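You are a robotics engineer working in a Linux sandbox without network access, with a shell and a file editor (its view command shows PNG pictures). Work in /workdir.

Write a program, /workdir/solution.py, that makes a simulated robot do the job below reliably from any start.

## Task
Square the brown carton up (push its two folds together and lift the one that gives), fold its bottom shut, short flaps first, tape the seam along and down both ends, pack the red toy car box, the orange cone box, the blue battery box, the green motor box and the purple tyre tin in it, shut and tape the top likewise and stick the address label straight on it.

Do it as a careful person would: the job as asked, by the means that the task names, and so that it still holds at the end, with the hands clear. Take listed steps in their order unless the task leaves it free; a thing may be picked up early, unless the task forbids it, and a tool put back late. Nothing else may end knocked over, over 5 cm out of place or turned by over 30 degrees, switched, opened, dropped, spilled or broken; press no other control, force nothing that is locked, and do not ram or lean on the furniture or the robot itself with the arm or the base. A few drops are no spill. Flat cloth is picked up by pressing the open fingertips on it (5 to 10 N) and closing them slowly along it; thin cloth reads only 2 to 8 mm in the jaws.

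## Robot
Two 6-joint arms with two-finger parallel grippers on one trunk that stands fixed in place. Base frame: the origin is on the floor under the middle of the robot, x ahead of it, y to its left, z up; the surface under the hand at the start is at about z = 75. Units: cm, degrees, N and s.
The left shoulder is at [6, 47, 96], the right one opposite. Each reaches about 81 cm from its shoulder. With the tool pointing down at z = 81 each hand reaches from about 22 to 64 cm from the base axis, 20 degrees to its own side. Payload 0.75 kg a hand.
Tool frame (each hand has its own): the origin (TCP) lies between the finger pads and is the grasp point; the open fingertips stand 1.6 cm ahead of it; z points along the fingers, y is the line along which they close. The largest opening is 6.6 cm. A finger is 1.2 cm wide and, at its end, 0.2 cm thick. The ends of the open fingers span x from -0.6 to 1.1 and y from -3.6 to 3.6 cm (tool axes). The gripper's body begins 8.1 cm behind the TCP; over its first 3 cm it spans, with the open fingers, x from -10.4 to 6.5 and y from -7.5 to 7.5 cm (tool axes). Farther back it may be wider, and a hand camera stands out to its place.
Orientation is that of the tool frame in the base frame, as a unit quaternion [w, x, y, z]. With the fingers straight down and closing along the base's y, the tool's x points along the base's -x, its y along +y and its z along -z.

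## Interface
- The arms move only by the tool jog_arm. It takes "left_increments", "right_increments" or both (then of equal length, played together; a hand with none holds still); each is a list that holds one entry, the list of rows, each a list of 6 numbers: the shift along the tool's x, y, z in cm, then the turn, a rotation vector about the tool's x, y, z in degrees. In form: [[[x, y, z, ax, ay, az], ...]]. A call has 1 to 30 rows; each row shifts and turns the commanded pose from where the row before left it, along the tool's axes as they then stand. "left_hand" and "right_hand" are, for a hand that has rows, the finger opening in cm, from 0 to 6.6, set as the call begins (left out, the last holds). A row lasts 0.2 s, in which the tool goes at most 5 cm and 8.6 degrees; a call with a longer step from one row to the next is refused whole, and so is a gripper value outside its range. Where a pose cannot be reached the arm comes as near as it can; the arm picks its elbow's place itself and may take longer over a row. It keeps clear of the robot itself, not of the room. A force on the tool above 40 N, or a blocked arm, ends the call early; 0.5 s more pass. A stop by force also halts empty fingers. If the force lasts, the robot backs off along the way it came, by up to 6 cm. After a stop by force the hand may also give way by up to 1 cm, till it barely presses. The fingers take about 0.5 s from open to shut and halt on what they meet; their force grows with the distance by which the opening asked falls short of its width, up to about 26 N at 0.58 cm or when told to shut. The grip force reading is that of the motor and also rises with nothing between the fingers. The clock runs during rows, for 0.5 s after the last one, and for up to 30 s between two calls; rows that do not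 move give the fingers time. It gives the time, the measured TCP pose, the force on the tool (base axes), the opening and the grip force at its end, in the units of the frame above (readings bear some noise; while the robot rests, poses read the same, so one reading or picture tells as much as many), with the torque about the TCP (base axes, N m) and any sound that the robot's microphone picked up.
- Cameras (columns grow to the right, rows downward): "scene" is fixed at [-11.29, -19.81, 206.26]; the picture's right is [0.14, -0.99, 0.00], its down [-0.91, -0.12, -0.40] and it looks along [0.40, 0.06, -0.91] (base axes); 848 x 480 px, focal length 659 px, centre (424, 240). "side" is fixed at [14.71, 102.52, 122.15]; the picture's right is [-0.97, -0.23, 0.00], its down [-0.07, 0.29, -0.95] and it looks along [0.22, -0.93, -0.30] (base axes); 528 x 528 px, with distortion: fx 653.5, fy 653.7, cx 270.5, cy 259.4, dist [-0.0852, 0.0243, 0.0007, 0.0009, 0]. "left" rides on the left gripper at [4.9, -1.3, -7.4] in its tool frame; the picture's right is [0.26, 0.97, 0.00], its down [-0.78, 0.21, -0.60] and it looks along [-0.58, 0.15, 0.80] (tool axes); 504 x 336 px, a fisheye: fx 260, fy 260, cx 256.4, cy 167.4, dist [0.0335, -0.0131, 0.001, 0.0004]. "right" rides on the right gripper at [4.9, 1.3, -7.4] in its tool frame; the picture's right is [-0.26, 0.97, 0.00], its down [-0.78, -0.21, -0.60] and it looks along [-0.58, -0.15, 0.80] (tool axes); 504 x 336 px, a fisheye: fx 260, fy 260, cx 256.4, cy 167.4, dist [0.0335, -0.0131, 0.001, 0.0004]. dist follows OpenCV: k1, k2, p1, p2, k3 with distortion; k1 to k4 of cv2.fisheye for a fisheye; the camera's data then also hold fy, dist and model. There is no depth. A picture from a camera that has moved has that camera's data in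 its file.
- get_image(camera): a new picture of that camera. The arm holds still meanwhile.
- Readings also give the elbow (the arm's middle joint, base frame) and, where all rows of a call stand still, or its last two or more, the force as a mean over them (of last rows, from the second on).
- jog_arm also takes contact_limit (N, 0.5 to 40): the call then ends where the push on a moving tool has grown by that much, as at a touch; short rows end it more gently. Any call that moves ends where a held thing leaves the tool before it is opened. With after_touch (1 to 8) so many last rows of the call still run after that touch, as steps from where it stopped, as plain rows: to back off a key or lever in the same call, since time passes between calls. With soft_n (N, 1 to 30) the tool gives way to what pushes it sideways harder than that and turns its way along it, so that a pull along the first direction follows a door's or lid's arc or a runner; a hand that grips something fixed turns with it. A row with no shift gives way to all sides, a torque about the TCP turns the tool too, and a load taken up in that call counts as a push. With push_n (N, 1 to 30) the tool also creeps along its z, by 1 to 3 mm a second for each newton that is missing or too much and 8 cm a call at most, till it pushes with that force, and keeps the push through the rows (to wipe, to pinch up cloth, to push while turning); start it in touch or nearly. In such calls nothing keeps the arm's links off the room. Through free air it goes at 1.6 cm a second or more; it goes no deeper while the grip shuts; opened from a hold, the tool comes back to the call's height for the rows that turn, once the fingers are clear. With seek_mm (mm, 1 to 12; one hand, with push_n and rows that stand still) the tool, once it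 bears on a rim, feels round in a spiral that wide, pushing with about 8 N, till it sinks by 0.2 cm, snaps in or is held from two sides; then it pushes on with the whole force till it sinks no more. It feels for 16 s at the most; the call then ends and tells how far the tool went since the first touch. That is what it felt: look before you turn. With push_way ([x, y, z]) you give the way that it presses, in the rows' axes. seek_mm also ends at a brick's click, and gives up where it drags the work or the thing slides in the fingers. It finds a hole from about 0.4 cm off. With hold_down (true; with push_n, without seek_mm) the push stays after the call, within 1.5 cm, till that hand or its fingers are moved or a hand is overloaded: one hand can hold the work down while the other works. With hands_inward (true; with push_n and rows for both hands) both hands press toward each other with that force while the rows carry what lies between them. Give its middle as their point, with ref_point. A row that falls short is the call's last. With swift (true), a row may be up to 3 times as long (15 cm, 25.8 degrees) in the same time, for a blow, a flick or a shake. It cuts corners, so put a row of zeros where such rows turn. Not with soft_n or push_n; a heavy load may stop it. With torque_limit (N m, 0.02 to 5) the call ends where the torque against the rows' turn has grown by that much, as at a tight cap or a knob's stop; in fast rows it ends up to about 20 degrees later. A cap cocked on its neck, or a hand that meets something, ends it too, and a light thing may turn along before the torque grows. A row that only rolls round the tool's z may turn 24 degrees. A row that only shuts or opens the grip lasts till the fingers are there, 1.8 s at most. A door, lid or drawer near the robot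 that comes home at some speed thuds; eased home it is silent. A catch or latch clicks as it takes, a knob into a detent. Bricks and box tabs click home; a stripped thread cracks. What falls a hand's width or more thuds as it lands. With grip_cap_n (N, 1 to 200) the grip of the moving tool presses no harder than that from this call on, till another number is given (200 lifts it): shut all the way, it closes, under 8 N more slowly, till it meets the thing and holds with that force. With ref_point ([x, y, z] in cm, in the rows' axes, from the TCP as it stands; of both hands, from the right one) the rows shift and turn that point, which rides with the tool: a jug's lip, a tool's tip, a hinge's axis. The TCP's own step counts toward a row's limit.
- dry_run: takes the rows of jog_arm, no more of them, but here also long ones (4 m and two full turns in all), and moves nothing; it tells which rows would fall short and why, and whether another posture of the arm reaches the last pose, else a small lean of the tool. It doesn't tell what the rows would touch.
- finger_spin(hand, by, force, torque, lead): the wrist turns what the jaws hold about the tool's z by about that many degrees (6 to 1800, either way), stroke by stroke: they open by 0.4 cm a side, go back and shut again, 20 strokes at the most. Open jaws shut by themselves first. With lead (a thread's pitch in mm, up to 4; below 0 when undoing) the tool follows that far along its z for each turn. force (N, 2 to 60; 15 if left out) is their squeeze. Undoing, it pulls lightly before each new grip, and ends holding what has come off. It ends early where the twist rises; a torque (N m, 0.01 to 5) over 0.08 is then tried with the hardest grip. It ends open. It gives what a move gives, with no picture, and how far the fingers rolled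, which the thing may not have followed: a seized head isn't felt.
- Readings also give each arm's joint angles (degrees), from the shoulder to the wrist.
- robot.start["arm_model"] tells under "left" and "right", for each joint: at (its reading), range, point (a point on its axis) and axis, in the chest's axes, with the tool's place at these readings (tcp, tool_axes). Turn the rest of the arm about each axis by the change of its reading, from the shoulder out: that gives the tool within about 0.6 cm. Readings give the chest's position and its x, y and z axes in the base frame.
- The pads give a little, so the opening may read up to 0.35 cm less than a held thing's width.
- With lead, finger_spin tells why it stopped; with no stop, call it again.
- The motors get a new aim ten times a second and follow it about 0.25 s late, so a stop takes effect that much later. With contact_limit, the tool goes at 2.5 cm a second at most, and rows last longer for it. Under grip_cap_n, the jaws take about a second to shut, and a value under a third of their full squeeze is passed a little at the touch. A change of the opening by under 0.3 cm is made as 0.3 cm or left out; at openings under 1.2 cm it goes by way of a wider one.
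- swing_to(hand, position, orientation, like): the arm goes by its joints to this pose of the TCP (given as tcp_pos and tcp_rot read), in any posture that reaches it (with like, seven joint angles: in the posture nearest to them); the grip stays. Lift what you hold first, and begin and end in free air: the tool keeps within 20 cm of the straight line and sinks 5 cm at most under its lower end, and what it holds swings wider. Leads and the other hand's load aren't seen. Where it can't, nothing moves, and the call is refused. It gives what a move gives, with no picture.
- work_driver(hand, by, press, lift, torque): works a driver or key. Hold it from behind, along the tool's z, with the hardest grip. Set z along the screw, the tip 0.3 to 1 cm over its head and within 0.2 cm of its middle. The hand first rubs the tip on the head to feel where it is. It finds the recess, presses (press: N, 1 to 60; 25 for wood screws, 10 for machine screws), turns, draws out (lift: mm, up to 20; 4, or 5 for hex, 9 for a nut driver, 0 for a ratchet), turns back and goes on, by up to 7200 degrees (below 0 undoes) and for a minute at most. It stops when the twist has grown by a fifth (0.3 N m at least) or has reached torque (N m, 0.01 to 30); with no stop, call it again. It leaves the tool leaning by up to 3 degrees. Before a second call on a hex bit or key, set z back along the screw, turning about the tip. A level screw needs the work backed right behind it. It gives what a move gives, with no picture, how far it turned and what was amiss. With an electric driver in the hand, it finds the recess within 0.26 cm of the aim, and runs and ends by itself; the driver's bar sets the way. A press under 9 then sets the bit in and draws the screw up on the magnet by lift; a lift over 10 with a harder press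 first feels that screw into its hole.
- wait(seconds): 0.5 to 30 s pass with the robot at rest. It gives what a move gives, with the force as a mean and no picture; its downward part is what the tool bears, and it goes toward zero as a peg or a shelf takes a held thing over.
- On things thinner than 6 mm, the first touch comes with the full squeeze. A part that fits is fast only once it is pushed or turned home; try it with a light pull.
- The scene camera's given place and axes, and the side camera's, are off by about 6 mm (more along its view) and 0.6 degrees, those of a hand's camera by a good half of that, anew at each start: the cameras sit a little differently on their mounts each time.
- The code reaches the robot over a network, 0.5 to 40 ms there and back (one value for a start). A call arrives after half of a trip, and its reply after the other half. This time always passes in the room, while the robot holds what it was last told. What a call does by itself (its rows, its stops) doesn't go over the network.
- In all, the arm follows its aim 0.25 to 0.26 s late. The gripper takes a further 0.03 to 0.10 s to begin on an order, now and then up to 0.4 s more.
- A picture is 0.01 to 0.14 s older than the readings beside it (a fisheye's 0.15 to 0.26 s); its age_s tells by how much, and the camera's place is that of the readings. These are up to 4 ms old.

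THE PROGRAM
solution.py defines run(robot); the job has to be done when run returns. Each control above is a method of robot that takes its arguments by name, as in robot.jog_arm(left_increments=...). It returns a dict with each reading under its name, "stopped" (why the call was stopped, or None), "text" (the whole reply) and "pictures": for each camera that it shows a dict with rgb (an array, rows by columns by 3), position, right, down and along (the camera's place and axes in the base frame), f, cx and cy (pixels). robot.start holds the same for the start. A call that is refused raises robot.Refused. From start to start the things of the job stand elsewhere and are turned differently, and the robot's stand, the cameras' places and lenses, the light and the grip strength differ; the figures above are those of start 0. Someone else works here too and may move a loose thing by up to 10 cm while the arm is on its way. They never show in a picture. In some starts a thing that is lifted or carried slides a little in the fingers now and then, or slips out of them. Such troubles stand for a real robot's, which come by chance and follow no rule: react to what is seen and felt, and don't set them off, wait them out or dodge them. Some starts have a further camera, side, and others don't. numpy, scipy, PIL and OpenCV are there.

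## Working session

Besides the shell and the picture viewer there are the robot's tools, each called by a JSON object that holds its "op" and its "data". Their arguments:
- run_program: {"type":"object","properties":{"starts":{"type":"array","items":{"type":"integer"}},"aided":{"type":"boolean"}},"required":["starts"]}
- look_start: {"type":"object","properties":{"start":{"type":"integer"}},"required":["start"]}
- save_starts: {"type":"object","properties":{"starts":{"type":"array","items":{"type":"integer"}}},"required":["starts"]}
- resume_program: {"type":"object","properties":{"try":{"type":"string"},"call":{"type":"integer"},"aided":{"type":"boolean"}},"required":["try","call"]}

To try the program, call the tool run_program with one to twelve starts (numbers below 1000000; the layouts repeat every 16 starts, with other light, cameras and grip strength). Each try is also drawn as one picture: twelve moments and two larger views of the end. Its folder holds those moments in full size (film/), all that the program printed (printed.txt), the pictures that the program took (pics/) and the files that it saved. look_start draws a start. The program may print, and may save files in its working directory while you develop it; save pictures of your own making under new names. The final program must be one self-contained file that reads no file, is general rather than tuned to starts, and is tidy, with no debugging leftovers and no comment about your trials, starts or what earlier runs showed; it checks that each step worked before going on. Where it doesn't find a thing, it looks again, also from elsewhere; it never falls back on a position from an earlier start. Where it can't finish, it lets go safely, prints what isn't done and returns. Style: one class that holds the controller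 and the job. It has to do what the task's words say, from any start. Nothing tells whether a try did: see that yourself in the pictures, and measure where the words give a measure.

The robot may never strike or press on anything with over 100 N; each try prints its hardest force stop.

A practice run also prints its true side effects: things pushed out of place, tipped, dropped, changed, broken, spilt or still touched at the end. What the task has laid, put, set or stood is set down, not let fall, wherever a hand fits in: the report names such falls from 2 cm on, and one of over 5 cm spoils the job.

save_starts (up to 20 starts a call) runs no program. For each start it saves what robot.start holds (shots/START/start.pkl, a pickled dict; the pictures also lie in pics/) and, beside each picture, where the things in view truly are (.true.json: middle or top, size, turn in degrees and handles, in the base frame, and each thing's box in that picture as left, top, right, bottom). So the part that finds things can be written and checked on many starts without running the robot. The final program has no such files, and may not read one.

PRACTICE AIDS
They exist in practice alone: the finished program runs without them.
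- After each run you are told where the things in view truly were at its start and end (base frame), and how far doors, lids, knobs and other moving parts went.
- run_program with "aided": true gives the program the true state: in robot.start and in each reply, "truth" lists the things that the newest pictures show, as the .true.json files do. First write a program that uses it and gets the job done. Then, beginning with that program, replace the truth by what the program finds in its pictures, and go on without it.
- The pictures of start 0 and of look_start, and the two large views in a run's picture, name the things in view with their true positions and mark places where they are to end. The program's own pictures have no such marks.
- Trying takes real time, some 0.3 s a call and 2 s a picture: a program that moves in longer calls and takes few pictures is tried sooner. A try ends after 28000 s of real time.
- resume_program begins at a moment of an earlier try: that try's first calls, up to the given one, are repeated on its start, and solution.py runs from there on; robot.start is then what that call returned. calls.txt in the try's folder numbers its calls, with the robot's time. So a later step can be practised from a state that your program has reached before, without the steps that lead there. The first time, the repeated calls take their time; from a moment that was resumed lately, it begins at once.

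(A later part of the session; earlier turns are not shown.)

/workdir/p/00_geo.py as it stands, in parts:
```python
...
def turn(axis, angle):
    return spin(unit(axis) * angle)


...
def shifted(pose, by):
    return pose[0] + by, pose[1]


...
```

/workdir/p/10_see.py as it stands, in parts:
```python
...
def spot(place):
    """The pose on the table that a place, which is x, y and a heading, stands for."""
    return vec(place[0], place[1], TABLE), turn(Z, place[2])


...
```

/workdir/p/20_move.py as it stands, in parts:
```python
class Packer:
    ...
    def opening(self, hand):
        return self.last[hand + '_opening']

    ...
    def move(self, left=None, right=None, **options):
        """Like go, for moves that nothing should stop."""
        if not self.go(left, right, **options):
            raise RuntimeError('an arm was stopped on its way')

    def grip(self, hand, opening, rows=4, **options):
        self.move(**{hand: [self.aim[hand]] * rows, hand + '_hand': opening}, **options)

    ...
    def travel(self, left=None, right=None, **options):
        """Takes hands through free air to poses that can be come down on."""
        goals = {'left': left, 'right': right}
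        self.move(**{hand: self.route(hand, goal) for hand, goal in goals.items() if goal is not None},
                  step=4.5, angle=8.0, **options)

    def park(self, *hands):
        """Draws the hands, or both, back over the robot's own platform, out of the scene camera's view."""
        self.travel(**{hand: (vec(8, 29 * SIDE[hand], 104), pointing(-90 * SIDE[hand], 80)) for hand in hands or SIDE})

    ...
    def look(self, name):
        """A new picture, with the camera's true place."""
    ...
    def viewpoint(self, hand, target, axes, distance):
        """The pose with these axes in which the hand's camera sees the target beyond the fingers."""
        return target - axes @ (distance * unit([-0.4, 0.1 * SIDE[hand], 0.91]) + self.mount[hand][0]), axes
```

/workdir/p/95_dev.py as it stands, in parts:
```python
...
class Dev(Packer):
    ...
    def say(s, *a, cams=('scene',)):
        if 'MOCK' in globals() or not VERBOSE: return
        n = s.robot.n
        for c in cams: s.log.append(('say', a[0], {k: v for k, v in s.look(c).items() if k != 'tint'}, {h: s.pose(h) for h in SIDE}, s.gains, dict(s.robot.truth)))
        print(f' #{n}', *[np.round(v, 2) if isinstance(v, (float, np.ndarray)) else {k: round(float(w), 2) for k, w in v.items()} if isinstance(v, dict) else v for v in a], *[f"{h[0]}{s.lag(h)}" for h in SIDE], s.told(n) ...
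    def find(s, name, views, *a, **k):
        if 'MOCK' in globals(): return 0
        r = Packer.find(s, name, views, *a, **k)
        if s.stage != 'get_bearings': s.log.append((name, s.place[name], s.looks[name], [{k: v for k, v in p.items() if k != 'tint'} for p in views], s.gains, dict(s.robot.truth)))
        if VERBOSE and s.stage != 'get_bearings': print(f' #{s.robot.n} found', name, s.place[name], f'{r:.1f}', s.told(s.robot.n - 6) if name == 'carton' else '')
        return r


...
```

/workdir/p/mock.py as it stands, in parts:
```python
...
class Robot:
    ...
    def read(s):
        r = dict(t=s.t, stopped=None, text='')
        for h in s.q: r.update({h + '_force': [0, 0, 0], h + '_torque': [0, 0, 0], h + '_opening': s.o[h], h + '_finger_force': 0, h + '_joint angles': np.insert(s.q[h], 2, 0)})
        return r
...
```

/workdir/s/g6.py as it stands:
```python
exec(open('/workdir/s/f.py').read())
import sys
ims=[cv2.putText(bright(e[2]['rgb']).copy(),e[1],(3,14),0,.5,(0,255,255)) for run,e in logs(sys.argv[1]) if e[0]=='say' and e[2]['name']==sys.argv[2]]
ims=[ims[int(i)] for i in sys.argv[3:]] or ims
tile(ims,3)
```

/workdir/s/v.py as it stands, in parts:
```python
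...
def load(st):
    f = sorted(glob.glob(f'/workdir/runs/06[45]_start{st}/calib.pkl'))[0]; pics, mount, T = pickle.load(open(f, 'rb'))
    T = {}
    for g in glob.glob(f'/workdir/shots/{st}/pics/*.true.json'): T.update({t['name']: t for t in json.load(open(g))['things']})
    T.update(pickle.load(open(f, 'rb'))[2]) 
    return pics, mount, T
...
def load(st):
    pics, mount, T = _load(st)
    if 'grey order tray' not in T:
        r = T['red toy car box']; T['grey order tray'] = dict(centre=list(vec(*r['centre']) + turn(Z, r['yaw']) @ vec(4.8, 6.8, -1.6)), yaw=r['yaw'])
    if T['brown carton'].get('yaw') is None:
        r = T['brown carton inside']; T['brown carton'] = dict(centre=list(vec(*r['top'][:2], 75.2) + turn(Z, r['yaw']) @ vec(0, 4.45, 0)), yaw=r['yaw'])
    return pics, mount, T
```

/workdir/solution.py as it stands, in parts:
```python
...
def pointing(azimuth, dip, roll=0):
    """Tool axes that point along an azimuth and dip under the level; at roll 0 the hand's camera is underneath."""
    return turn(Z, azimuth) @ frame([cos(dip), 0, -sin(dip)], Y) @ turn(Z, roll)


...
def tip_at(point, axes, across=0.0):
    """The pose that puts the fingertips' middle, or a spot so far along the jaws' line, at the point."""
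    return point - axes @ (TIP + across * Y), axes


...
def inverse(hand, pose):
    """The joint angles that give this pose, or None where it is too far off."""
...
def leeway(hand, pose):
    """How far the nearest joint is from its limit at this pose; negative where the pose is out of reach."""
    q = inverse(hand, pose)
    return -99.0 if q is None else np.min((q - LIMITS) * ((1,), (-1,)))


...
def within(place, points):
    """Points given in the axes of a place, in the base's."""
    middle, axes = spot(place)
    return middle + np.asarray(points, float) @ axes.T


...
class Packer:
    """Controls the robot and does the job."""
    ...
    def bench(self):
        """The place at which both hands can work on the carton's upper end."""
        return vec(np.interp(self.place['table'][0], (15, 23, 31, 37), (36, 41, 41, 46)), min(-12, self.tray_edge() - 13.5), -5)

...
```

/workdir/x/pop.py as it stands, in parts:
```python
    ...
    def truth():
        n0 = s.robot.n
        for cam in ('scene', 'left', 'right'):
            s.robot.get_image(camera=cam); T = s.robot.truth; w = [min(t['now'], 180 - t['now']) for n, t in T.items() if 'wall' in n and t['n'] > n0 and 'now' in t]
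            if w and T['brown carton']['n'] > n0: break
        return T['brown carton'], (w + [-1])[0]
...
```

```bash
cd /workdir && head -n 150 runs/082_start11/printed.txt | cut -c1-170 | grep -v "square" | head -120
```

```text
from 081_start11/state_246.pkl
 #253 found carton [ 38.8 -12.8  -1.2] 0.6 C[38.5, -5.3, 86.4] -92.0 t93 bb=90 fb=90 rw=87
 #257 taken 0.27 l[-0.2  0.4  0.2] r[ 0.1  0.2 -0.3] C[38.4, -5.3, 86.4] -94.0 t92 bb=90 lw=87 rb=90 rw=87 
 #260 carried 0.24 l[-0.2  0.4  0.3] r[ 0.1 -0.3  0.1] C[35.3, -12.1, 80.3] 0.0 t90 bb=90 rb=90 rw=87 
== turn_over #263 t=456
 #271 found green box [ 36.2  19.  -90.3] 0.1 
 #274 gripped green box 3.42 l[-0.  -0.1 -0. ] r[0.2 0.3 0.1] C[35.4, -12.1, 80.2] 0.0 t90 bb=90 
 #278 over green box 3.42 l[-0.3  0.1  0. ] r[0.1 0.3 0.1] C[35.4, -12.1, 80.2] 0.0 t90 fb=90 lb=90 lw=87 
 #280 down green box 3.42 l[-0.3  0.1  0.9] r[0.1 0.3 0.1] C[35.4, -12.1, 80.2] 0.0 t90 fb=90 lb=90 lw=87 
 #289 found carton [ 36.4 -19.6   3.1] 0.6 C[35.4, -12.1, 80.2] 0.0 t90 bb=90
 #294 found green box [ 25.5   2.  -92.6] 0.3 
 #297 gripped green box 3.42 l[ 0.1  0.4 -0.2] r[-0.  -0.1 -0.2] C[35.4, -12.1, 80.2] 0.0 t90 bb=90 fb=90 lb=90 lw=87 rb=90 
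 #301 over green box 3.42 l[ 0.1  0.4 -0.2] r[ 0.1 -0.   0.1] C[35.4, -12.0, 80.2] 0.0 t90 bb=90 fb=90 lb=90 rb=90 rw=87 
 #303 down green box 3.42 l[ 0.1  0.4 -0.2] r[ 0.3 -0.1  1. ] C[35.4, -12.0, 80.3] 0.0 t90 bb=90 fb=90 lb=90 rb=90 rw=87 
 #315 found purple tin [ 28.   18.4 -51. ] 0.2 
 #318 gripped purple tin 4.74 l[-0.1  0.1 -0.1] r[ 0.1 -0.1  0.2] C[35.4, -12.0, 80.3] 0.0 t90 bb=90 
 #322 over purple tin 4.74 l[-0.2 -0.2  0.1] r[ 0.1 -0.1  0.3] C[35.4, -12.0, 80.3] 0.0 t90 fb=90 ft=-2 lb=90 lw=87 
 #324 down purple tin 4.74 l[-0.2  0.   0.3] r[ 0.1 -0.1  0.3] C[35.4, -12.0, 80.3] 0.0 t90 fb=90 ft=-2 lb=90 lw=87 
 #333 found carton [ 36.3 -19.5   3.1] 0.1 C[35.4, -12.0, 80.3] 0.0 t90 fb=90 ft=-2
 #346 found purple tin [ 25.6   1.7 -80.7] 0.4 
 #349 gripped purple tin 4.74 l[-0.1  0.   0.1] r[ 0.  -0.2 -0.2] C[35.4, -12.0, 80.3] 0.0 t90 bb=90 fb=90 ft=-2 lb=90 lw=87 rb=90 
 #353 over purple tin 4.74 l[-0.2  0.   0. ] r[ 0.   0.1 -0. ] C[35.4, -12.0, 80.3] 0.0 t90 bb=90 fb=90 lb=90 lw=87 rb=90 
 #355 down purple tin 4.74 l[-0.2  0.   0. ] r[ 0.2 -0.1  0.3] C[35.4, -12.0, 80.3] 0.0 t90 bb=90 fb=90 lb=90 lw=87 rb=90 
 #367 found blue box [42.  27.1 91. ] 0.0 
 #370 gripped blue box 3.0 l[-0.   0.  -0.1] r[-0.1  0.1  0.2] C[35.4, -12.0, 80.3] 0.0 t90  
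 #374 over blue box 3.0 l[-0.3  0.2 -0.3] r[-0.1  0.1  0.2] C[35.4, -12.0, 80.3] 0.0 t90 fb=90 ft=-2 lb=90 lw=87 
 #376 down blue box 3.0 l[-0.1  0.4  0. ] r[-0.1  0.1  0.2] C[35.4, -12.0, 80.3] 0.0 t90 fb=90 ft=-2 lb=90 lw=87 
 #385 found carton [ 36.3 -19.5   4.1] 0.2 C[35.4, -12.0, 80.3] 0.0 t90 fb=90 ft=-2
 #390 found blue box [ 25.6   2.5 -91.2] 0.6 
 #393 gripped blue box 3.0 l[ 0.1  0.3 -0.3] r[-0.1  0.  -0.1] C[35.4, -12.0, 80.3] 0.0 t90 bb=90 fb=90 ft=-2 lb=90 lw=87 rb=90 
 #397 over blue box 3.0 l[ 0.1  0.4 -0.3] r[-0.1 -0.1  0.2] C[35.4, -12.0, 80.3] 0.0 t90 bb=90 fb=90 lb=90 lw=87 rb=90 
 #399 down blue box 3.0 l[ 0.1  0.4 -0.3] r[0.1 0.  0.2] C[35.4, -12.0, 80.3] 0.0 t90 bb=90 fb=90 lb=90 lw=87 rb=90 rw=87 
 #410 found orange box [ 35.1  30.3 -83.8] 0.2 
 #413 gripped orange box 4.02 l[-0.3  0.2 -0.2] r[-0.4  0.1 -0. ] C[35.3, -12.1, 80.3] 1.0 t90 bt=-1 
 #417 over orange box 4.02 l[-0.1  0.   0.1] r[-0.4  0.1 -0.1] C[35.3, -12.1, 80.3] 1.0 t90 bt=-1 fb=90 lb=90 lw=87 
 #419 down orange box 4.02 l[-0.   0.1  0.4] r[-0.4  0.1 -0.1] C[35.3, -12.1, 80.3] 1.0 t90 bt=-1 fb=90 lb=90 lw=87 
 #428 found carton [ 36.1 -19.7   4.2] 0.5 C[35.3, -12.1, 80.3] 1.0 t90 bb=90 bt=-1
 #441 found orange box [ 25.7   2.1 -89. ] 0.1 
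 #444 gripped orange box 3.99 l[-0.1  0.1 -0.1] r[-0.1 -0.  -0.1] C[35.3, -12.1, 80.3] 1.0 t90 bb=90 fb=90 lb=90 lw=87 rb=90 
 #448 over orange box 3.99 l[-0.2  0.2 -0.1] r[ 0.  -0.   0.2] C[35.3, -12.1, 80.3] 1.0 t90 bb=90 fb=90 lb=90 rb=90 rw=87 
 #450 down orange box 3.99 l[-0.2  0.2 -0.1] r[-0.2  0.   0. ] C[35.3, -12.1, 80.3] 1.0 t90 bb=90 fb=90 lb=90 rb=90 rw=87 
 #461 found red box [27.6 29.7 91.9] 0.1 
 #464 gripped red box 3.84 l[-0.2  0.1 -0.2] r[0.  0.  0.2] C[35.1, -12.2, 80.3] 1.0 t90 bb=90 bt=-1 
 #468 over red box 3.84 l[-0.   0.1 -0.1] r[-0.   0.   0.2] C[35.1, -12.2, 80.3] 1.0 t90 bt=-1 fb=90 lb=90 lw=87 
 #470 down red box 3.84 l[0.  0.1 0.4] r[-0.   0.   0.2] C[35.1, -12.2, 80.3] 1.0 t90 bt=-1 fb=90 lb=90 lw=87 
 #479 found carton [ 36.2 -19.7   5.2] 0.2 C[35.1, -12.2, 80.3] 1.0 t90 bt=-1 fb=90
 #492 found red box [ 25.9   1.8 -87.3] 0.3 
 #495 gripped red box 3.81 l[-0.2 -0.  -0.1] r[ 0.1 -0.  -0. ] C[35.1, -12.2, 80.3] 1.0 t90 bb=90 fb=90 lb=90 lw=87 rb=90 
 #499 over red box 3.81 l[-0.3 -0.  -0.1] r[ 0.3 -0.1  0.3] C[35.1, -12.2, 80.3] 1.0 t90 bb=90 bt=-1 fb=90 rb=90 rw=87 
 #501 down red box 3.81 l[-0.3 -0.  -0.1] r[ 0.2 -0.2 -0. ] C[35.1, -12.2, 80.3] 1.0 t90 bb=90 fb=90 lb=90 rb=90 rw=87 
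== pack #504 t=751
 #510 found carton [ 36.2 -19.7   5.1] 0.1 C[35.1, -12.1, 80.2] 1.0 t90 bt=-1 fb=90
 #513 taken 0.24 l[0.4 0.1 0.3] r[ 0.1 -0.  -0. ] C[35.1, -12.3, 80.3] 1.0 t90 bb=90 bt=-1 lw=87 rw=87 
 #515 carried 0.24 l[0.4 0.1 0.3] r[-0.  -0.3 -0. ] C[38.1, -5.2, 80.2] -5.0 t90 bb=90 lw=87 rw=87 
== pull_in #518 t=770
 #524 found carton [ 38.2 -12.3  -3.4] 0.4 C[38.1, -5.2, 80.2] -5.0 t90 bb=90
 #526 short flaps l[-0.  -0.4  1. ] r[0.1 0.1 0.2] C[38.6, -4.9, 80.3] -9.0 t90 bb=90 bt=-3 lb=90 lt=109 lw=87 rt=89 
 #528 far down l[-0.  -0.4  1. ] r[-0.  -0.1 -0.2] C[38.7, -4.9, 80.2] -9.0 t90 bb=90 bt=-1 lb=90 lt=109 lw=87 rb=90 rt=107 
 #530 wedge l[-0.  -0.4  1. ] r[ 1.  -0.2  0.8] C[38.7, -4.9, 80.2] -9.0 t90 bb=90 bt=-2 lb=90 lt=109 lw=87 rb=90 rt=107 
 #532 wedged l[ 0.1  0.1 -0.5] r[ 1.  -0.2  0.9] C[38.6, -4.9, 80.2] -9.0 t90 bb=90 bt=-3 fb=90 lt=93 rb=90 rt=107 rw=87 
 #536 left 40 l[-0.3 -0.3  0.1] r[ 1.  -0.2  0.9] C[38.6, -4.9, 80.2] -9.0 t90 bb=90 bt=-3 ft=49 lt=93 lw=87 rb=90 rt=107 rw=87 
 #538 out l[-0.6 -0.3 -1.2] r[-0.   0.2 -0.1] C[38.5, -4.7, 80.2] -11.0 t90 bb=90 bt=-1 fb=90 ft=60 lb=90 lt=89 lw=87 rb=90 rt=86 rw=87 
 #540 left 85 l[0.2 0.1 0.2] r[-0.1  0.1 -0.2] C[39.2, -5.7, 80.2] -9.0 t90 bb=90 bt=-1 fb=90 ft=90 lb=90 lt=90 lw=87 rb=90 rt=90 rw=87 
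 #549 found carton [ 38.4 -12.6  -9.1] 0.3 C[39.1, -5.3, 80.2] -11.0 t90 bt=-1 ft=46 lt=89 lw=87 rt=84
 #552 right 40 l[-0.2  0.2  0. ] r[-0.  0.  0.] C[39.6, -5.3, 80.2] -11.0 t90 bb=90 bt=38 fb=90 ft=44 lt=87 lw=89 rt=87 rw=89 
 #554 right 85 l[-0.1  0.2  0. ] r[-0.1 -0.3 -0.6] C[39.6, -5.6, 80.2] -11.0 t90 bb=90 bt=88 fb=90 ft=44 lb=90 lt=90 lw=89 rb=90 rt=90 rw=89 
== fold_shut #556 t=843
 #562 found carton [ 38.7 -12.7  -9.6] 0.3 C[39.6, -5.6, 80.2] -11.0 t90 bt=43 ft=44 lt=87 lw=89 rt=87
 #565 closed l[-0.1 -0.3  1.1] r[ 0.2 -0.2 -0.1] C[39.1, -6.1, 80.2] -8.0 t90 bb=90 bt=90 fb=90 ft=88 lb=90 lt=90 lw=89 rb=90 rt=90 rw=89 
 #568 held l[-0.1 -0.2  0.8] r[ 0.1  0.2 -0. ] C[39.1, -6.1, 80.2] -8.0 t90 bb=90 bt=90 fb=90 ft=88 lb=90 lt=90 lw=89 rb=90 rt=90 rw=89 
== hold_shut #569 t=870
 #573 found tape gun [ 47.2 -38.3   6.8] 0.5 
 #579 lifted 2.16 l[-0.2 -0.2  0.8] r[ 0.  -0.2 -0.2] C[39.1, -6.1, 80.2] -8.0 t90 bb=90 bt=90 fb=90 ft=88 lb=90 lt=90 lw=89 rb=90 rt=90 rw=89 roller[ 25.9 -26.9  -3.4] l
== take_gun #580 t=889
 #581 found carton [ 38.7 -13.2  -6.5] 0.5 C[39.1, -6.1, 80.2] -8.0 t90 bb=90 bt=90 fb=90 ft=88 lb=90 lt=90 lw=89 rb=90 rt=90 rw=89
 #585 sighted [-0.6 -0.2 42.8] 0.728497 l[-0.2 -0.2  0.8] r[0.1 0.  0.2] C[39.1, -6.1, 80.2] -8.0 t90 bb=90 bt=90 fb=90 ft=88 lb=90 lt=90 lw=89 rb=90 rt=90 rw=89 roller[ 
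 #588 sighted [-0.2  0.1 43. ] 0.7420995 l[-0.2 -0.2  0.8] r[ 0. -0.  0.] C[39.1, -6.1, 80.2] -8.0 t90 bb=90 bt=90 fb=90 ft=88 lb=90 lt=90 lw=89 rb=90 rt=90 rw=89 roller[
 #593 felt -0.96 l[-0.2 -0.2  0.8] r[0.  0.2 0.6] C[39.1, -6.1, 80.2] -8.0 t90 bb=90 bt=90 fb=90 ft=90 lb=90 lt=90 lw=89 rb=90 rt=90 rw=89 roller[8.7 0.1 2.2] lean [14.8 
 #596 sighted [ 0.3 -0.6 42. ] 0.77623343 l[-0.2 -0.2  0.8] r[-0.2 -0.  -0.7] C[39.1, -6.1, 80.2] -8.0 t90 bb=90 bt=90 fb=90 ft=88 lb=90 lt=90 lw=89 rb=90 rt=90 rw=89 rol
 #599 sighted [-0.1  0.  42. ] 0.76928455 l[-0.2 -0.2  0.8] r[0.1 0.  0. ] C[39.1, -6.1, 80.2] -8.0 t90 bb=90 bt=90 fb=90 ft=88 lb=90 lt=90 lw=89 rb=90 rt=90 rw=89 roller
 #603 far wall [-0.26, -0.74, -0.08] 2.19 l[-0.2 -0.2  0.8] r[-0.3  0.1 -0.1] C[39.1, -6.1, 80.2] -8.0 t90 bb=90 bt=90 fb=90 ft=88 lb=90 lt=90 lw=89 rb=90 rt=90 rw=89 rol
 #605 far edge [-0.07, -0.63, 0.14] 2.19 l[-0.2 -0.2  0.8] r[-0.5  0.2 -0.2] C[39.1, -6.1, 80.2] -8.0 t90 bb=90 bt=90 fb=90 ft=88 lb=90 lt=90 lw=89 rb=90 rt=90 rw=89 roll
 #608 top l[-0.2 -0.2  0.8] r[ 0.  -0.1  0.4] C[39.1, -6.1, 80.2] -8.0 t90 bb=90 bt=90 fb=90 ft=88 lb=90 lt=90 lw=89 rb=90 rt=90 rw=89 roller[4.3 0.4 2.4] lean [7.  2.1] 
 #610 shifted l[0.2 0.  0.6] r[-0.2 -0.1  0.4] C[39.1, -6.1, 80.2] -8.0 t90 bb=90 bt=90 fb=90 ft=88 lb=90 lt=90 lw=89 rb=90 rt=90 rw=89 roller[3.9 0.3 2.4] lean [6.3 2. ]
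 #612 near edge l[0.2 0.  0.6] r[-0.1 -0.1  0.2] C[39.1, -6.1, 80.2] -8.0 t90 bb=90 bt=90 fb=90 ft=90 lb=90 lt=90 lw=89 rb=90 rt=90 rw=89 roller[-10.2   0.5   2.2] lean [
 #620 sighted [ 0.5  0.7 42.4] 0.8600205 l[0.1 0.1 0.5] r[-0.  -0.2 -0.1] C[39.1, -6.1, 80.2] -8.0 t90 bb=90 bt=90 fb=90 ft=90 lb=90 lt=90 lw=89 rb=90 rt=90 rw=89 roller[
 #623 sighted [-0.1  0.1 42.6] 0.8453641 l[0.1 0.1 0.5] r[ 0.1 -0.1 -0.3] C[39.1, -6.1, 80.2] -8.0 t90 bb=90 bt=90 fb=90 ft=90 lb=90 lt=90 lw=89 rb=90 rt=90 rw=89 roller[
 #627 near wall [0.02, 0.96, 0.05] 2.19 l[0.1 0.1 0.5] r[ 0.2 -0.   0.2] C[39.1, -6.1, 80.2] -8.0 t90 bb=90 bt=90 fb=90 ft=90 lb=90 lt=90 lw=89 rb=90 rt=90 rw=89 roller[-
 #629 near foot [-0.05, 1.06, 0.0] 2.19 l[0.1 0.1 0.5] r[ 0.4 -0.2  0.3] C[39.1, -6.1, 80.2] -8.0 t90 bb=90 bt=90 fb=90 ft=90 lb=90 lt=90 lw=89 rb=90 rt=90 rw=89 roller[-
 #633 taped l[-0.1  0.1 -0.3] r[-0.2 -0.1  0.1] C[39.1, -6.1, 80.2] -8.0 t90 bb=90 bt=90 fb=90 ft=90 lb=90 lt=90 lw=89 rb=90 rt=90 rw=89 roller[ -8.7 -18.1  17.5] lean [-
== tape #634 t=967
 #638 laid l[-0.1  0.2 -0.1] r[-0.1 -0.2  0. ] C[39.1, -6.1, 80.2] -8.0 t90 bb=90 bt=90 fb=90 ft=90 lb=90 lt=90 lw=89 rb=90 rt=90 rw=89 roller[ 22.3 -28.3  -6.8] lean [78
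== return_gun #641 t=983
```

View /workdir/runs/082_start11/film.png

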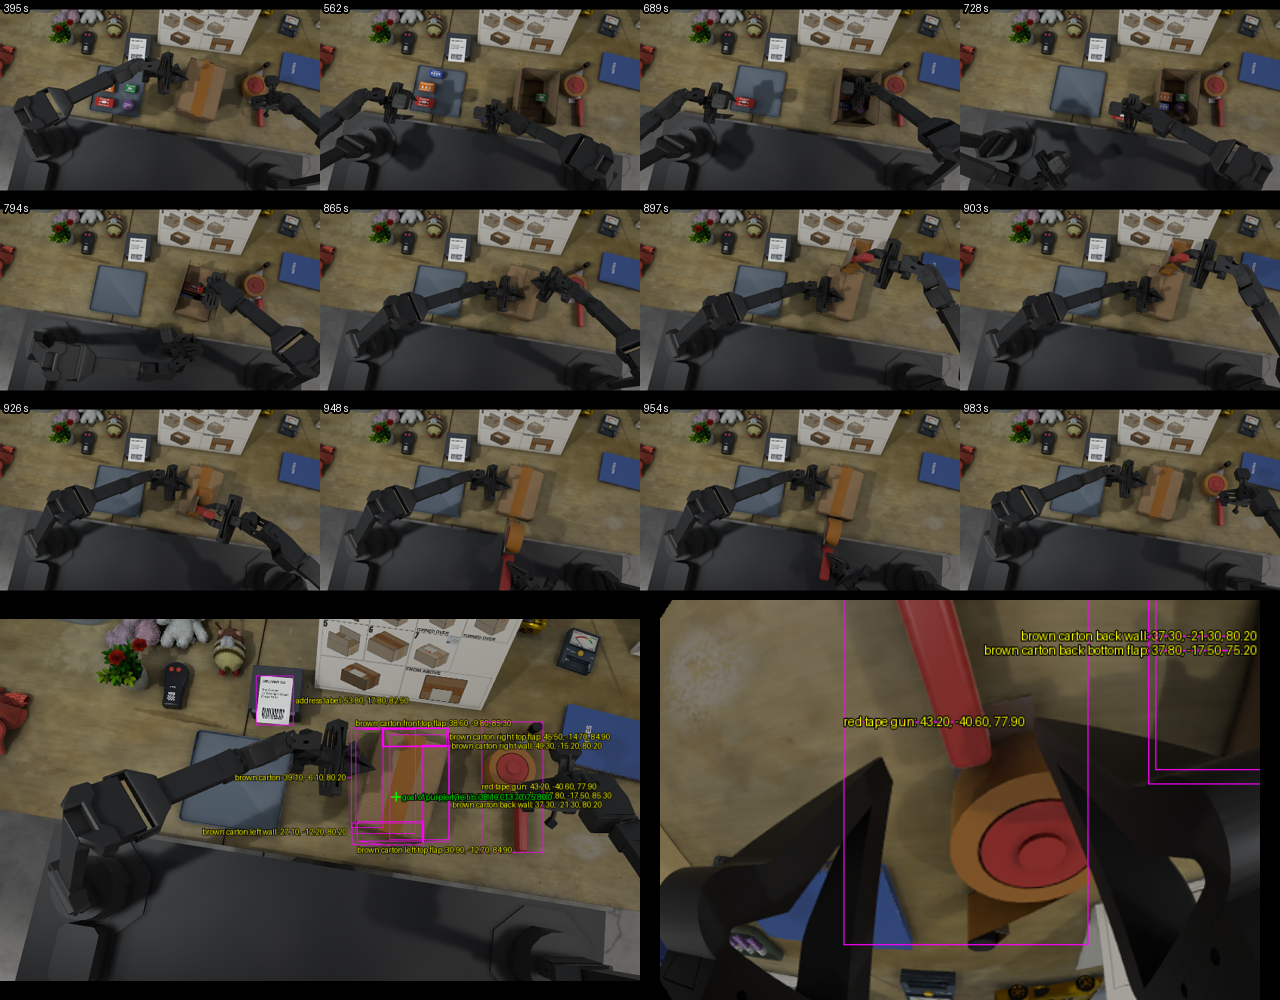

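```bash
cd /workdir; python - <<'E'
import json,glob,pickle,numpy as np
for s in range(16):
    T=[]
    for f in glob.glob(f'shots/{s}/pics/*scene*.true.json'):
        T=json.load(open(f))
    T=T if isinstance(T,list) else T.get('things',T)
    for t in T:
        if 'label' in t['name'] and s<3: print(s,{k:v for k,v in t.items() if k not in('box',)})
P=pickle.load(open('s/places.pkl','rb'))
np.set_printoptions(precision=1,suppress=True)
for s in range(16): print(s,P[s]['table'][0],P[s]['label'],P[s]['tray'],P[s]['tape gun'])
E
python - <<'E'
import cv2,numpy as np,glob
fs=sorted(glob.glob('/workdir/runs/082_start11/pics/*_scene.png'))
im=cv2.imread(fs[-1]); print(fs[-1])
a=cv2.resize(im[0:160,310:690],None,fx=3.3,fy=3.3,interpolation=cv2.INTER_CUBIC)
cv2.imwrite('/workdir/v/a.png',a)
E
```

```text
0 {'name': 'address label', 'centre': [62.0, 3.2, 82.5], 'size': [7.6, 11.4, 0.0], 'yaw': -94.0, 'tilt': 0, 'foot_top_z': [82.4, 82.6]}
1 {'name': 'address label', 'centre': [65.2, 17.9, 82.5], 'size': [7.6, 11.4, 0.0], 'yaw': -93.0, 'tilt': 0, 'foot_top_z': [82.4, 82.6]}
2 {'name': 'address label', 'centre': [53.8, 16.8, 82.5], 'size': [7.6, 11.4, 0.0], 'yaw': -90.0, 'tilt': 0, 'foot_top_z': [82.4, 82.6]}
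2 {'name': 'label feeder', 'centre': [56.4, 16.8, 78.7], 'size': [12.0, 11.8, 7.5], 'yaw': -90.0, 'tilt': 0, 'foot_top_z': [75.0, 82.5]}
0 21.75 [61.5  3.  -3.6] [39.1  9.4 -0.1] [ 47.  -50.4  -7.6]
1 28.5 [65.3 17.8 -3.7] [44.6 24.5 -0.4] [ 57.2 -39.8  -6.6]
2 19.0 [54.1 16.4 -0.1] [34.8 24.2 -0.3] [ 45.2 -37.3   6.5]
3 23.5 [59.9 12.7  7.1] [40.1 19.5 -0.3] [ 49.8 -41.1  12.6]
4 23.5 [61.7 12.8 -7. ] [36.1 25.7 91.2] [ 50.3 -40.6  23.5]
5 28.5 [62.8  7.1 -0.3] [44.3 14.3  0. ] [ 52.1 -46.2   1.1]
6 23.0 [58.3 13.7 -1.7] [39.4 19.5 -0. ] [ 47.9 -44.6  -8.2]
7 23.0 [61.  18.6 -5.9] [38.4 23.6 81.3] [ 51.6 -40.6  -7.6]
8 20.0 [57.5 17.8 -6.8] [35.2 24.5  0.2] [ 42.  -40.6 -11.5]
9 28.75 [63.7 13.   0.2] [45.9 18.3 -1.6] [ 55.6 -43.1 -19. ]
10 28.75 [62.   7.6 -3.2] [44.3 18.6 91.1] [ 54.9 -50.5  -6.8]
11 18.5 [53.5 18.6  4.5] [34.1 25.1  0.9] [ 46.1 -38.1   7.5]
12 34.0 [68.5 12.7  4.5] [49.7 19.6 -0.1] [ 57.4 -44.8 -10.1]
13 23.25 [60.7 13.   0.5] [39.  20.   0.6] [ 52.7 -45.5  -1.9]
14 24.0 [59.  13.7 -2.8] [39.9 19.6  0.3] [ 49.  -42.7 -12.6]
15 23.25 [57.4  2.5  2.9] [37.1 11.1  6.5] [ 52.8 -53.3  -5.6]
/workdir/runs/082_start11/pics/682_scene.png
```

View /workdir/v/a.png

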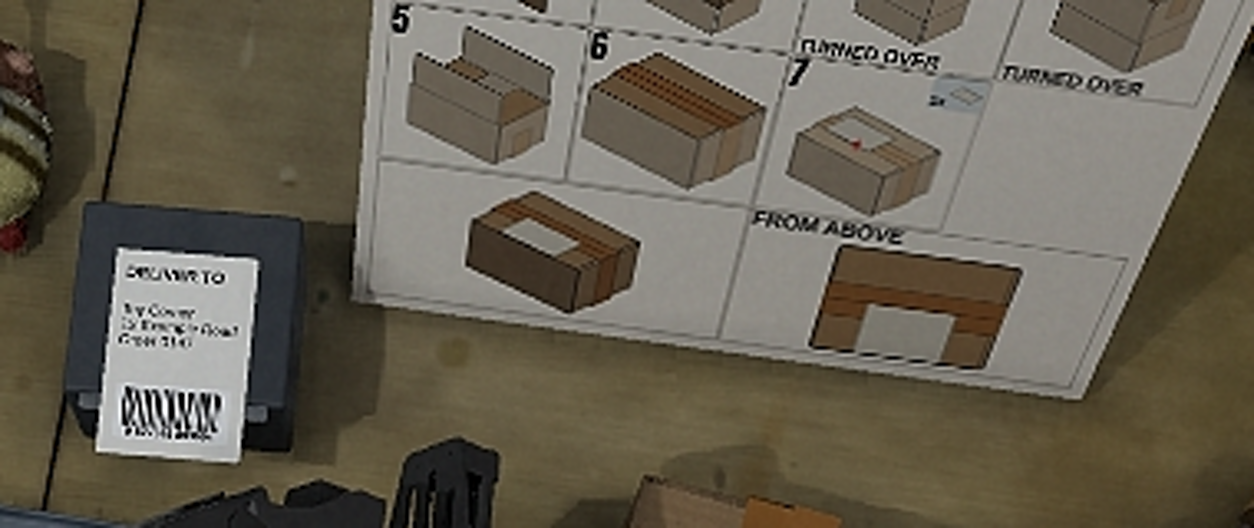

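```bash
cd /workdir && cat s/map.py | head -30; python - <<'E'
exec(open('/workdir/solution.py').read().split('import pickle, glob')[0])
import pickle
np.set_printoptions(precision=0,suppress=True,linewidth=200)
P=pickle.load(open('s/places.pkl','rb'))
for s in (0,1,2,7,11,12,15):
    d=Packer.__new__(Packer); d.place=P[s]; b=d.bench()
    for roll in (90,-90):
        p=tip_at(within(P[s]['label'],(-4,0,7.5)),pointing(P[s]['label'][2],18,roll))
        out=[]
        for yaw in (-12,0):
            b[2]=yaw
            q=tip_at(within(b,(-4,2.5,11)),pointing(yaw,25,roll)); out.append((inverse('left',q),round(leeway('left',q))))
        print(s,roll,inverse('left',p),round(leeway('left',p)),*out)
E
```

```text
import subprocess, glob
g = globals(); exec(''.join(open(f).read() for f in sorted(glob.glob('/workdir/p/[0-8][0-9]_*.py'))), g)
np.set_printoptions(precision=1, suppress=True, linewidth=200)
def dummy(place, axes=UPRIGHT, upper=OPEN, lower=OPEN):
    d = Packer.__new__(Packer); d.place = {'carton': vec(*place)}; d.looks = dict(LOOKS); d.note(axes, upper, lower); return d
def chart(title, f, yaw=-4, xs=range(36, 52, 2), ys=range(-4, -22, -2), **k):
    print(title, 'yaw', yaw); print('    ', *[f'{y:9d}' for y in ys])
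    for x in xs:
        row = []
        for y in ys:
            d = dummy((x, y, yaw), **k); v = min((leeway(h, p), n) for n, h, p in f(d)); row.append(f'{v[0]:4.0f} {v[1][:4]:4s}' if v[0] < 12 else f'{v[0]:4.0f}     ')
        print(f'{x:4d}', *row)
LOWEST, HIGHEST = LIMITS
0 90 [ 54.  58.  68. -98.  48.  33.] 12 (array([ 78.,  61.,  50., -72.,  61.,  10.]), 9) (None, -99)
0 -90 [  54.   57.   70.  -99.   48. -146.] 13 (array([  78.,   59.,   52.,  -73.,   60., -168.]), 7) (None, -99)
1 90 [  39.   46.   95. -127.   43.   58.] 24 (array([ 77.,  52.,  68., -78.,  57.,  20.]), 18) (array([ 79.,  63.,  46., -69.,  72.,  12.]), 7)
1 -90 [  38.   46.   96. -128.   43. -121.] 24 (array([  76.,   51.,   70.,  -79.,   56., -159.]), 16) (array([  79.,   61.,   49.,  -69.,   72., -166.]), 9)
2 90 [  53.   40.  110. -115.   56.   61.] 30 (array([ 79.,  51.,  70., -77.,  59.,  22.]), 19) (array([ 81.,  61.,  48., -69.,  74.,  15.]), 9)
2 -90 [  52.   40.  111. -115.   56. -118.] 30 (array([  79.,   50.,   72.,  -78.,   58., -157.]), 18) (array([  81.,   60.,   51.,  -69.,   73., -164.]), 10)
7 90 [  41.   41.  107. -133.   47.   66.] 29 (array([ 77.,  52.,  68., -78.,  57.,  20.]), 18) (array([ 79.,  63.,  46., -69.,  72.,  12.]), 7)
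7 -90 [  40.   41.  107. -134.   47. -114.] 29 (array([  76.,   51.,   70.,  -79.,   56., -159.]), 16) (array([  79.,   61.,   49.,  -69.,   72., -166.]), 9)
11 90 [  53.   40.  111. -110.   59.   61.] 30 (array([ 80.,  51.,  70., -77.,  59.,  22.]), 19) (array([ 81.,  61.,  49., -69.,  74.,  15.]), 9)
11 -90 [  53.   39.  112. -111.   59. -118.] 31 (array([  79.,   50.,   72.,  -78.,   59., -157.]), 18) (array([  81.,   60.,   51.,  -69.,   74., -164.]), 10)
12 90 [  44.   58.   69. -100.   46.   34.] 12 (array([ 74.,  53.,  65., -78.,  55.,  18.]), 17) (array([ 76.,  64.,  42., -69.,  71.,  10.]), 6)
12 -90 [  43.   57.   70. -101.   46. -145.] 13 (array([  74.,   52.,   67.,  -79.,   55., -161.]), 14) (array([  76.,   63.,   45.,  -69.,   70., -169.]), 6)
15 90 [ 60.  59.  66. -90.  58.  31.] 11 (array([ 77.,  60.,  51., -73.,  60.,  11.]), 10) (None, -99)
15 -90 [  59.   58.   68.  -91.   57. -148.] 12 (array([  77.,   59.,   54.,  -73.,   59., -168.]), 7) (None, -99)
```

```bash
cd /workdir && ls runs/082_start11/pics | head -5; cat > x/lab.py <<'E'
def on_label(s, point, level, dip, back=0.0):
    axes = level @ turn(Y, dip) @ pointing(-30, 0, 90)
    return tip_at(point - back * axes[:, 2], axes)
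def exp(s):
    s.park('left')
    target = spot(s.place['label'])[0] + 7.5 * Z - 4 * X
    s.travel(right=s.viewpoint('right', target, pointing(85, 25, 180), 30))
    s.find('label', [s.look('scene')])
    place = s.place['label']; level = spot(place)[1]
    s.travel(left=shifted(on_label(s, within(place, (-4.2, 0, 7.5)), level, 18, 6), 3 * Z), left_hand=3)
    s.move(left=on_label(s, within(place, (-4.2, 0, 7.5)), level, 18, 4))
    s.find('label', [s.look('scene'), s.look('left')], 3)
    s.say('before', cams=('left', 'right'))
    place = s.place['label']; level = spot(place)[1]
    s.move(left=on_label(s, within(place, (-4.2, 0, 7.5)), level, 18), step=1)
    s.say('at', cams=('left', 'right'))
    s.grip('left', 0, touching=['left'], grip_cap_n=200)
    s.say('shut', s.opening('left'), cams=('left', 'right'))
    for up, dip in ((1.5, 22), (4, 30), (8, 30), (12, 25)):
        s.move(left=on_label(s, within(place, (-4.2 + up * 0.1, 0, 7.5 + up)), level, dip), step=0.7)
        s.say('up', up, s.opening('left'), s.robot.truth.get('address label'), cams=('right', 'left'))
Dev.exp = exp; Packer.STAGES = ['exp']
E
p/x lab 0
```

```text
292_scene.json
292_scene.png
294_left.json
294_left.png
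296_right.json
```

{"op": "resume_program", "data": {"try": "082_start11", "call": 641, "aided": true}}

```text
start 11: the program crashed; ended at 1014 s after 28 calls; force stops 0; side effects: parcel label is still touched; picture: runs/083_start11/film.png
truly, at the start (base frame, cm): brown carton middle [41.1, -3.0, 75.2], turned -92.0 degrees; red toy car box middle [27.7, 29.3, 77.2], turned -90.0 degrees; brown carton inside top [36.6, -2.9, 82.8], turned -92.0 degrees; orange cone box middle [35.1, 29.7, 77.0], turned -90.0 degrees; blue battery box middle [42.0, 26.5, 77.2], turned -90.0 degrees; green motor box middle [36.1, 18.5, 76.9], turned -90.0 degrees; purple tyre tin middle [28.1, 18.1, 77.2], turned -90.0 degrees; address label middle [53.8, 17.8, 82.5], turned -86.0 degrees; grey order tray middle [34.5, 24.5, 75.6], turned -90.0 degrees; brown carton left bottom flap middle [32.7, 0.8, 75.8], turned to 0.0 degrees (shut 90.0, open 0.0); brown carton front bottom flap middle [32.2, -2.7, 75.2], turned to 0.0 degrees (shut 90.0, open 0.0); brown carton left wall middle [41.2, 0.5, 75.8], turned to 2.0 degrees (shut 90.0, open 0.0); label feeder middle [56.4, 18.0, 78.7], turned -86.0 degrees; remote control middle [56.2, 44.0, 76.3], turned -86.0 degrees; brown carton back bottom flap middle [31.8, -17.7, 76.1], turned to 0.0 degrees (shut 90.0, open 0.0); brown carton left top flap middle [49.7, 0.2, 75.8], turned to 0.0 degrees (shut 90.0, open 0.0)
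truly, at the end (base frame, cm): brown carton middle [39.1, -6.1, 80.2], turned -8.0 degrees; address label middle [53.5, 17.9, 83.3], turned -84.0 degrees; label feeder middle [56.4, 18.0, 78.7], turned -86.0 degrees; grey order tray middle [34.5, 24.5, 75.6], turned -90.0 degrees; brown carton front top flap middle [38.6, -9.8, 85.3], turned to 90.0 degrees (shut 90.0, open 0.0); brown carton right top flap middle [45.5, -14.7, 84.9], turned to 89.7 degrees (shut 90.0, open 0.0); plush bee middle [66.7, 31.7, 77.8]; brown carton right wall middle [49.3, -15.2, 80.2], turned to 89.0 degrees (shut 90.0, open 0.0); brown carton back top flap middle [37.8, -17.5, 85.3], turned to 89.8 degrees (shut 90.0, open 0.0); brown carton left top flap middle [30.9, -12.7, 84.9], turned to 89.7 degrees (shut 90.0, open 0.0); remote control middle [56.2, 44.0, 76.3], turned -86.0 degrees; reverse button middle [59.7, 43.4, 77.7], slid to -0.0 (shut 0.0, open 0.2); carton leaflet middle [71.2, -11.2, 88.3], turned -89.0 degrees; forward button middle [59.5, 45.0, 77.7], slid to -0.0 (shut 0.0, open 0.2); brown carton back wall middle [37.3, -21.3, 80.2], turned to 91.0 degrees (shut 90.0, open 0.0); brown carton left wall middle [27.1, -12.2, 80.2], turned to 89.0 degrees (shut 90.0, open 0.0)
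truly, parts that move: brown carton left bottom flap turns from 90 (shut) to 0 (open) degrees: 0 at the start, 0 to 0 on the way, 0 at the end; brown carton front bottom flap turns from 90 (shut) to 0 (open) degrees: 0 at the start, 0 to 90.3 on the way, 90 at the end; brown carton left wall turns from 90 (shut) to 0 (open) degrees: 2 at the start, 2 to 89.1 on the way, 89 at the end; brown carton back bottom flap turns from 90 (shut) to 0 (open) degrees: 0 at the start, 0 to 90.1 on the way, 90 at the end; brown carton left top flap turns from 90 (shut) to 0 (open) degrees: 0 at the start, 0 to 108.8 on the way, 89.7 at the end; brown carton back wall turns from 90 (shut) to 0 (open) degrees: 92.6 at the start, 90.9 to 92.6 on the way, 91 at the end; brown carton front top flap turns from 90 (shut) to 0 (open) degrees: 0.7 at the start, -2 to 90.3 on the way, 90 at the end; brown carton back top flap turns from 90 (shut) to 0 (open) degrees: -0.1 at the start, -4.1 to 90.3 on the way, 89.8 at the end
from 082_start11/state_641.pkl
 #645 found label [53.8 18.6  5. ] 0.0 
 #650 found label [53.8 18.6  5. ] 0.0 
 #650 before l[ 0.2 -0.2  0.3] r[-0.2  0.1  0.8] C[39.1, -6.1, 80.2] -8.0 t90 bt=90 ft=90 lt=90 lw=89 rt=90 rw=89 
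 #655 at l[0.2 0.1 0. ] r[-0.2  0.1  0.9] C[39.1, -6.1, 80.2] -8.0 t90 bt=90 ft=90 lt=90 lw=89 rt=90 rw=89 
 #660 shut 0.0 l[ 0.5 -0.1  1.1] r[-0.2  0.1  0.8] C[39.1, -6.1, 80.2] -8.0 t90 bt=90 ft=90 lt=90 lw=89 rt=90 rw=89 
Traceback (most recent call last):
  File "solution.py", line 1280, in run
    getattr(d, d.stage)()
    ~~~~~~~~~~~~~~~~~~~^^
  File "solution.py", line 1308, in exp
    s.say('up', up, s.opening('left'), s.robot.truth.get('address label'), cams=('right', 'left'))
    ~~~~~^^^^^^^^^^^^^^^^^^^^^^^^^^^^^^^^^^^^^^^^^^^^^^^^^^^^^^^^^^^^^^^^^^^^^^^^^^^^^^^^^^^^^^^^^
  File "solution.py", line 1247, in say
    print(f' #{n}', *[np.round(v, 2) if isinstance(v, (float, np.ndarray)) else {k: round(float(w), 2) for k, w in v.items()} if isinstance(v, dict) else v for v in a], *[f"{h[0]}{s.lag(h)}" for h in SIDE], s.told(n), s.gun_truth(n))
                                                                                          ~~~~~^^^
ValueError: could not convert string to float: 'address label'
```

```bash
cd /workdir && python s/g6.py '083*' right && cp v/a.png v/b.png && python s/g6.py '083*' left && python -c "
import cv2,numpy as np
a=cv2.imread('v/a.png');b=cv2.imread('v/b.png');print(a.shape,b.shape);cv2.imwrite('v/a.png',np.vstack([a,b]))"
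```

```text
(676, 1518, 3) (676, 1518, 3)
```

View /workdir/v/a.png

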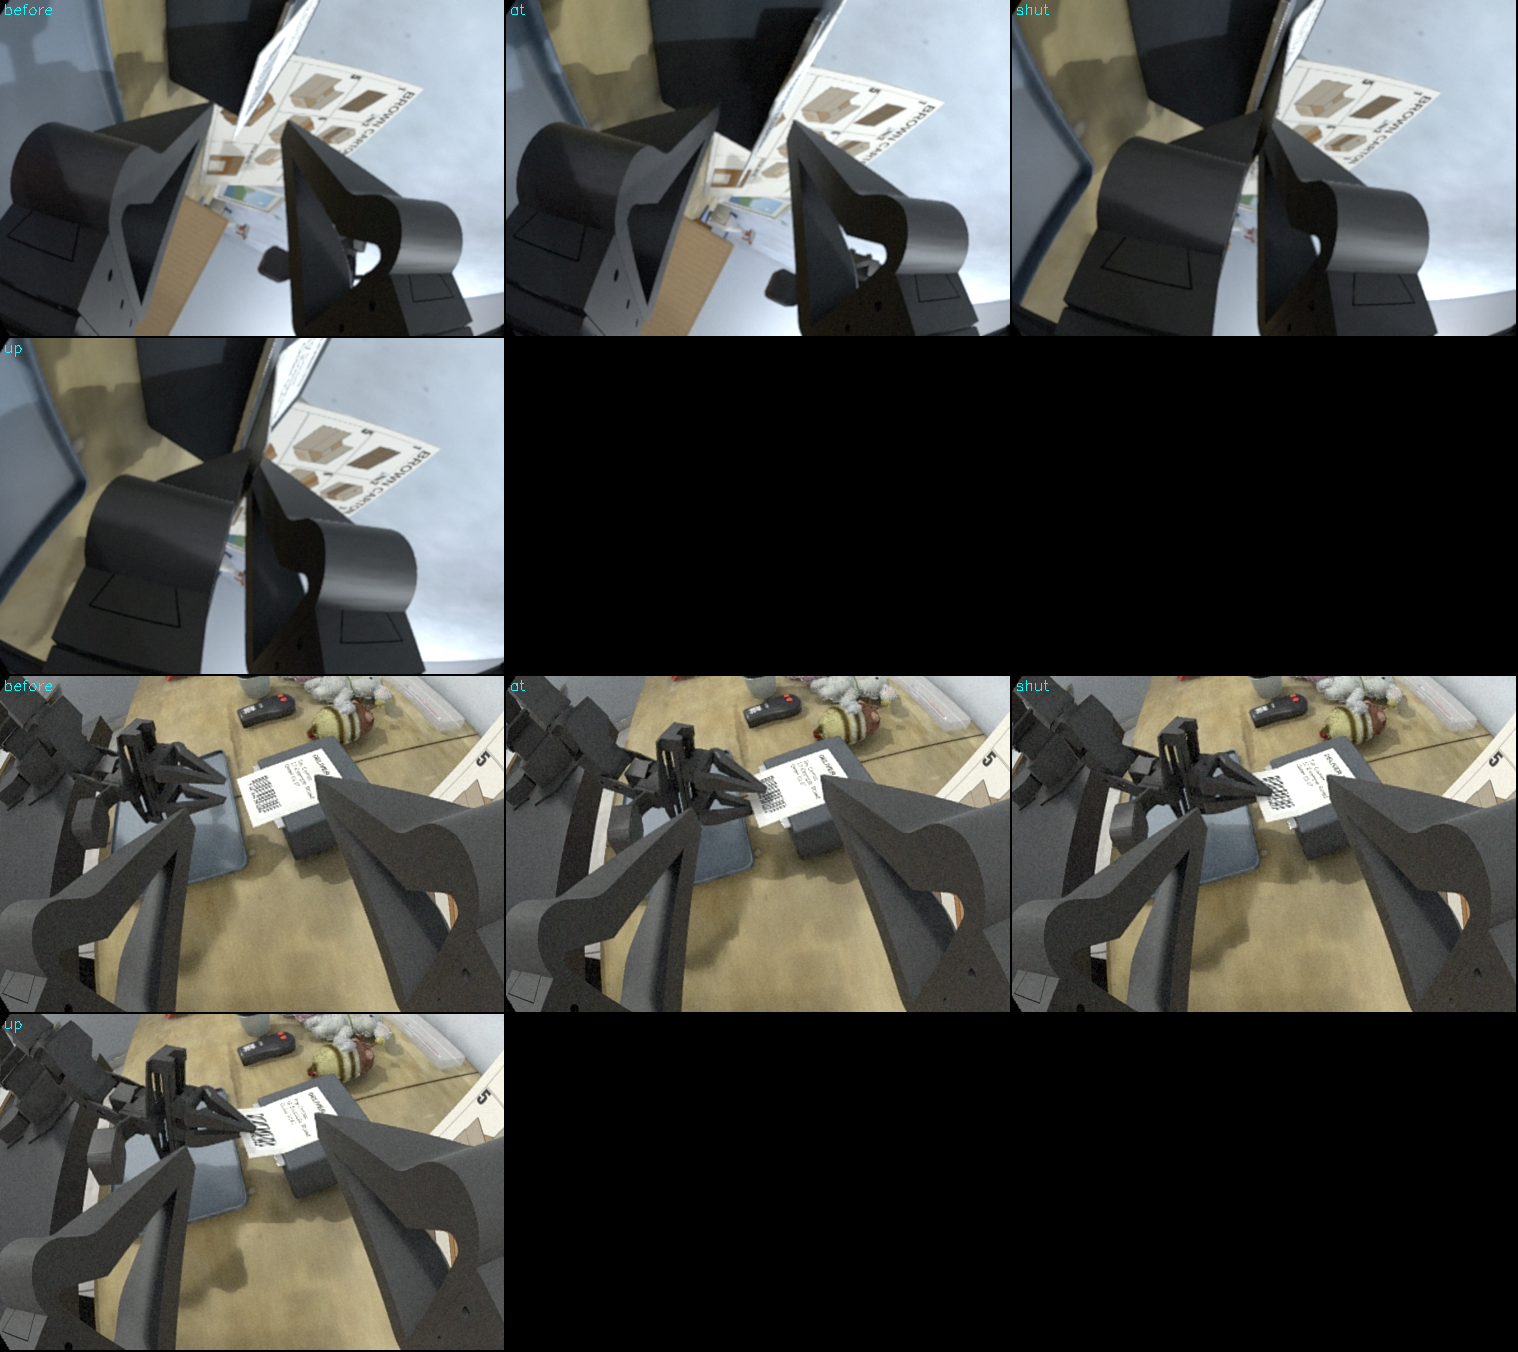

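```bash
cd /workdir && cat > x/lab.py <<'E'
def on_label(s, point, level, dip, back=0.0):
    axes = level @ turn(Y, dip) @ pointing(-30, 0, 90)
    return tip_at(point - back * axes[:, 2], axes)
def lt(s):
    t = s.robot.truth.get('address label'); return f"{t['centre']} {t.get('yaw')} t{t.get('tilt')} {t.get('foot_top_z')}"
def exp(s):
    s.park('left')
    target = spot(s.place['label'])[0] + 9.5 * Z - 2 * X
    s.travel(right=s.viewpoint('right', target, pointing(85, 0, 180), 27), right_hand=6.6)
    s.find('label', [s.look('scene')])
    place = s.place['label']; level = spot(place)[1]
    s.travel(left=shifted(on_label(s, within(place, (-4.6, 0, 7.5)), level, 18, 6), 3 * Z), left_hand=2.4)
    s.move(left=on_label(s, within(place, (-4.6, 0, 7.5)), level, 18, 4))
    s.move(left=on_label(s, within(place, (-4.6, 0, 7.5)), level, 18), step=1)
    s.say('at', cams=('right',))
    s.grip('left', 0, touching=['left'], grip_cap_n=200)
    s.say('shut', s.opening('left'), cams=('right',))
    for up, dip in ((1.5, 22), (4, 30), (8, 30), (12, 25)):
        s.move(left=on_label(s, within(place, (-4.6 + up * 0.1, 0, 7.5 + up)), level, dip), step=0.7)
        s.look('scene')
        s.say('up', up, s.opening('left'), lt(s), cams=('right',))
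Dev.exp = exp; Packer.STAGES = ['exp']
E
p/x lab 0
```

```text
(no output)
```

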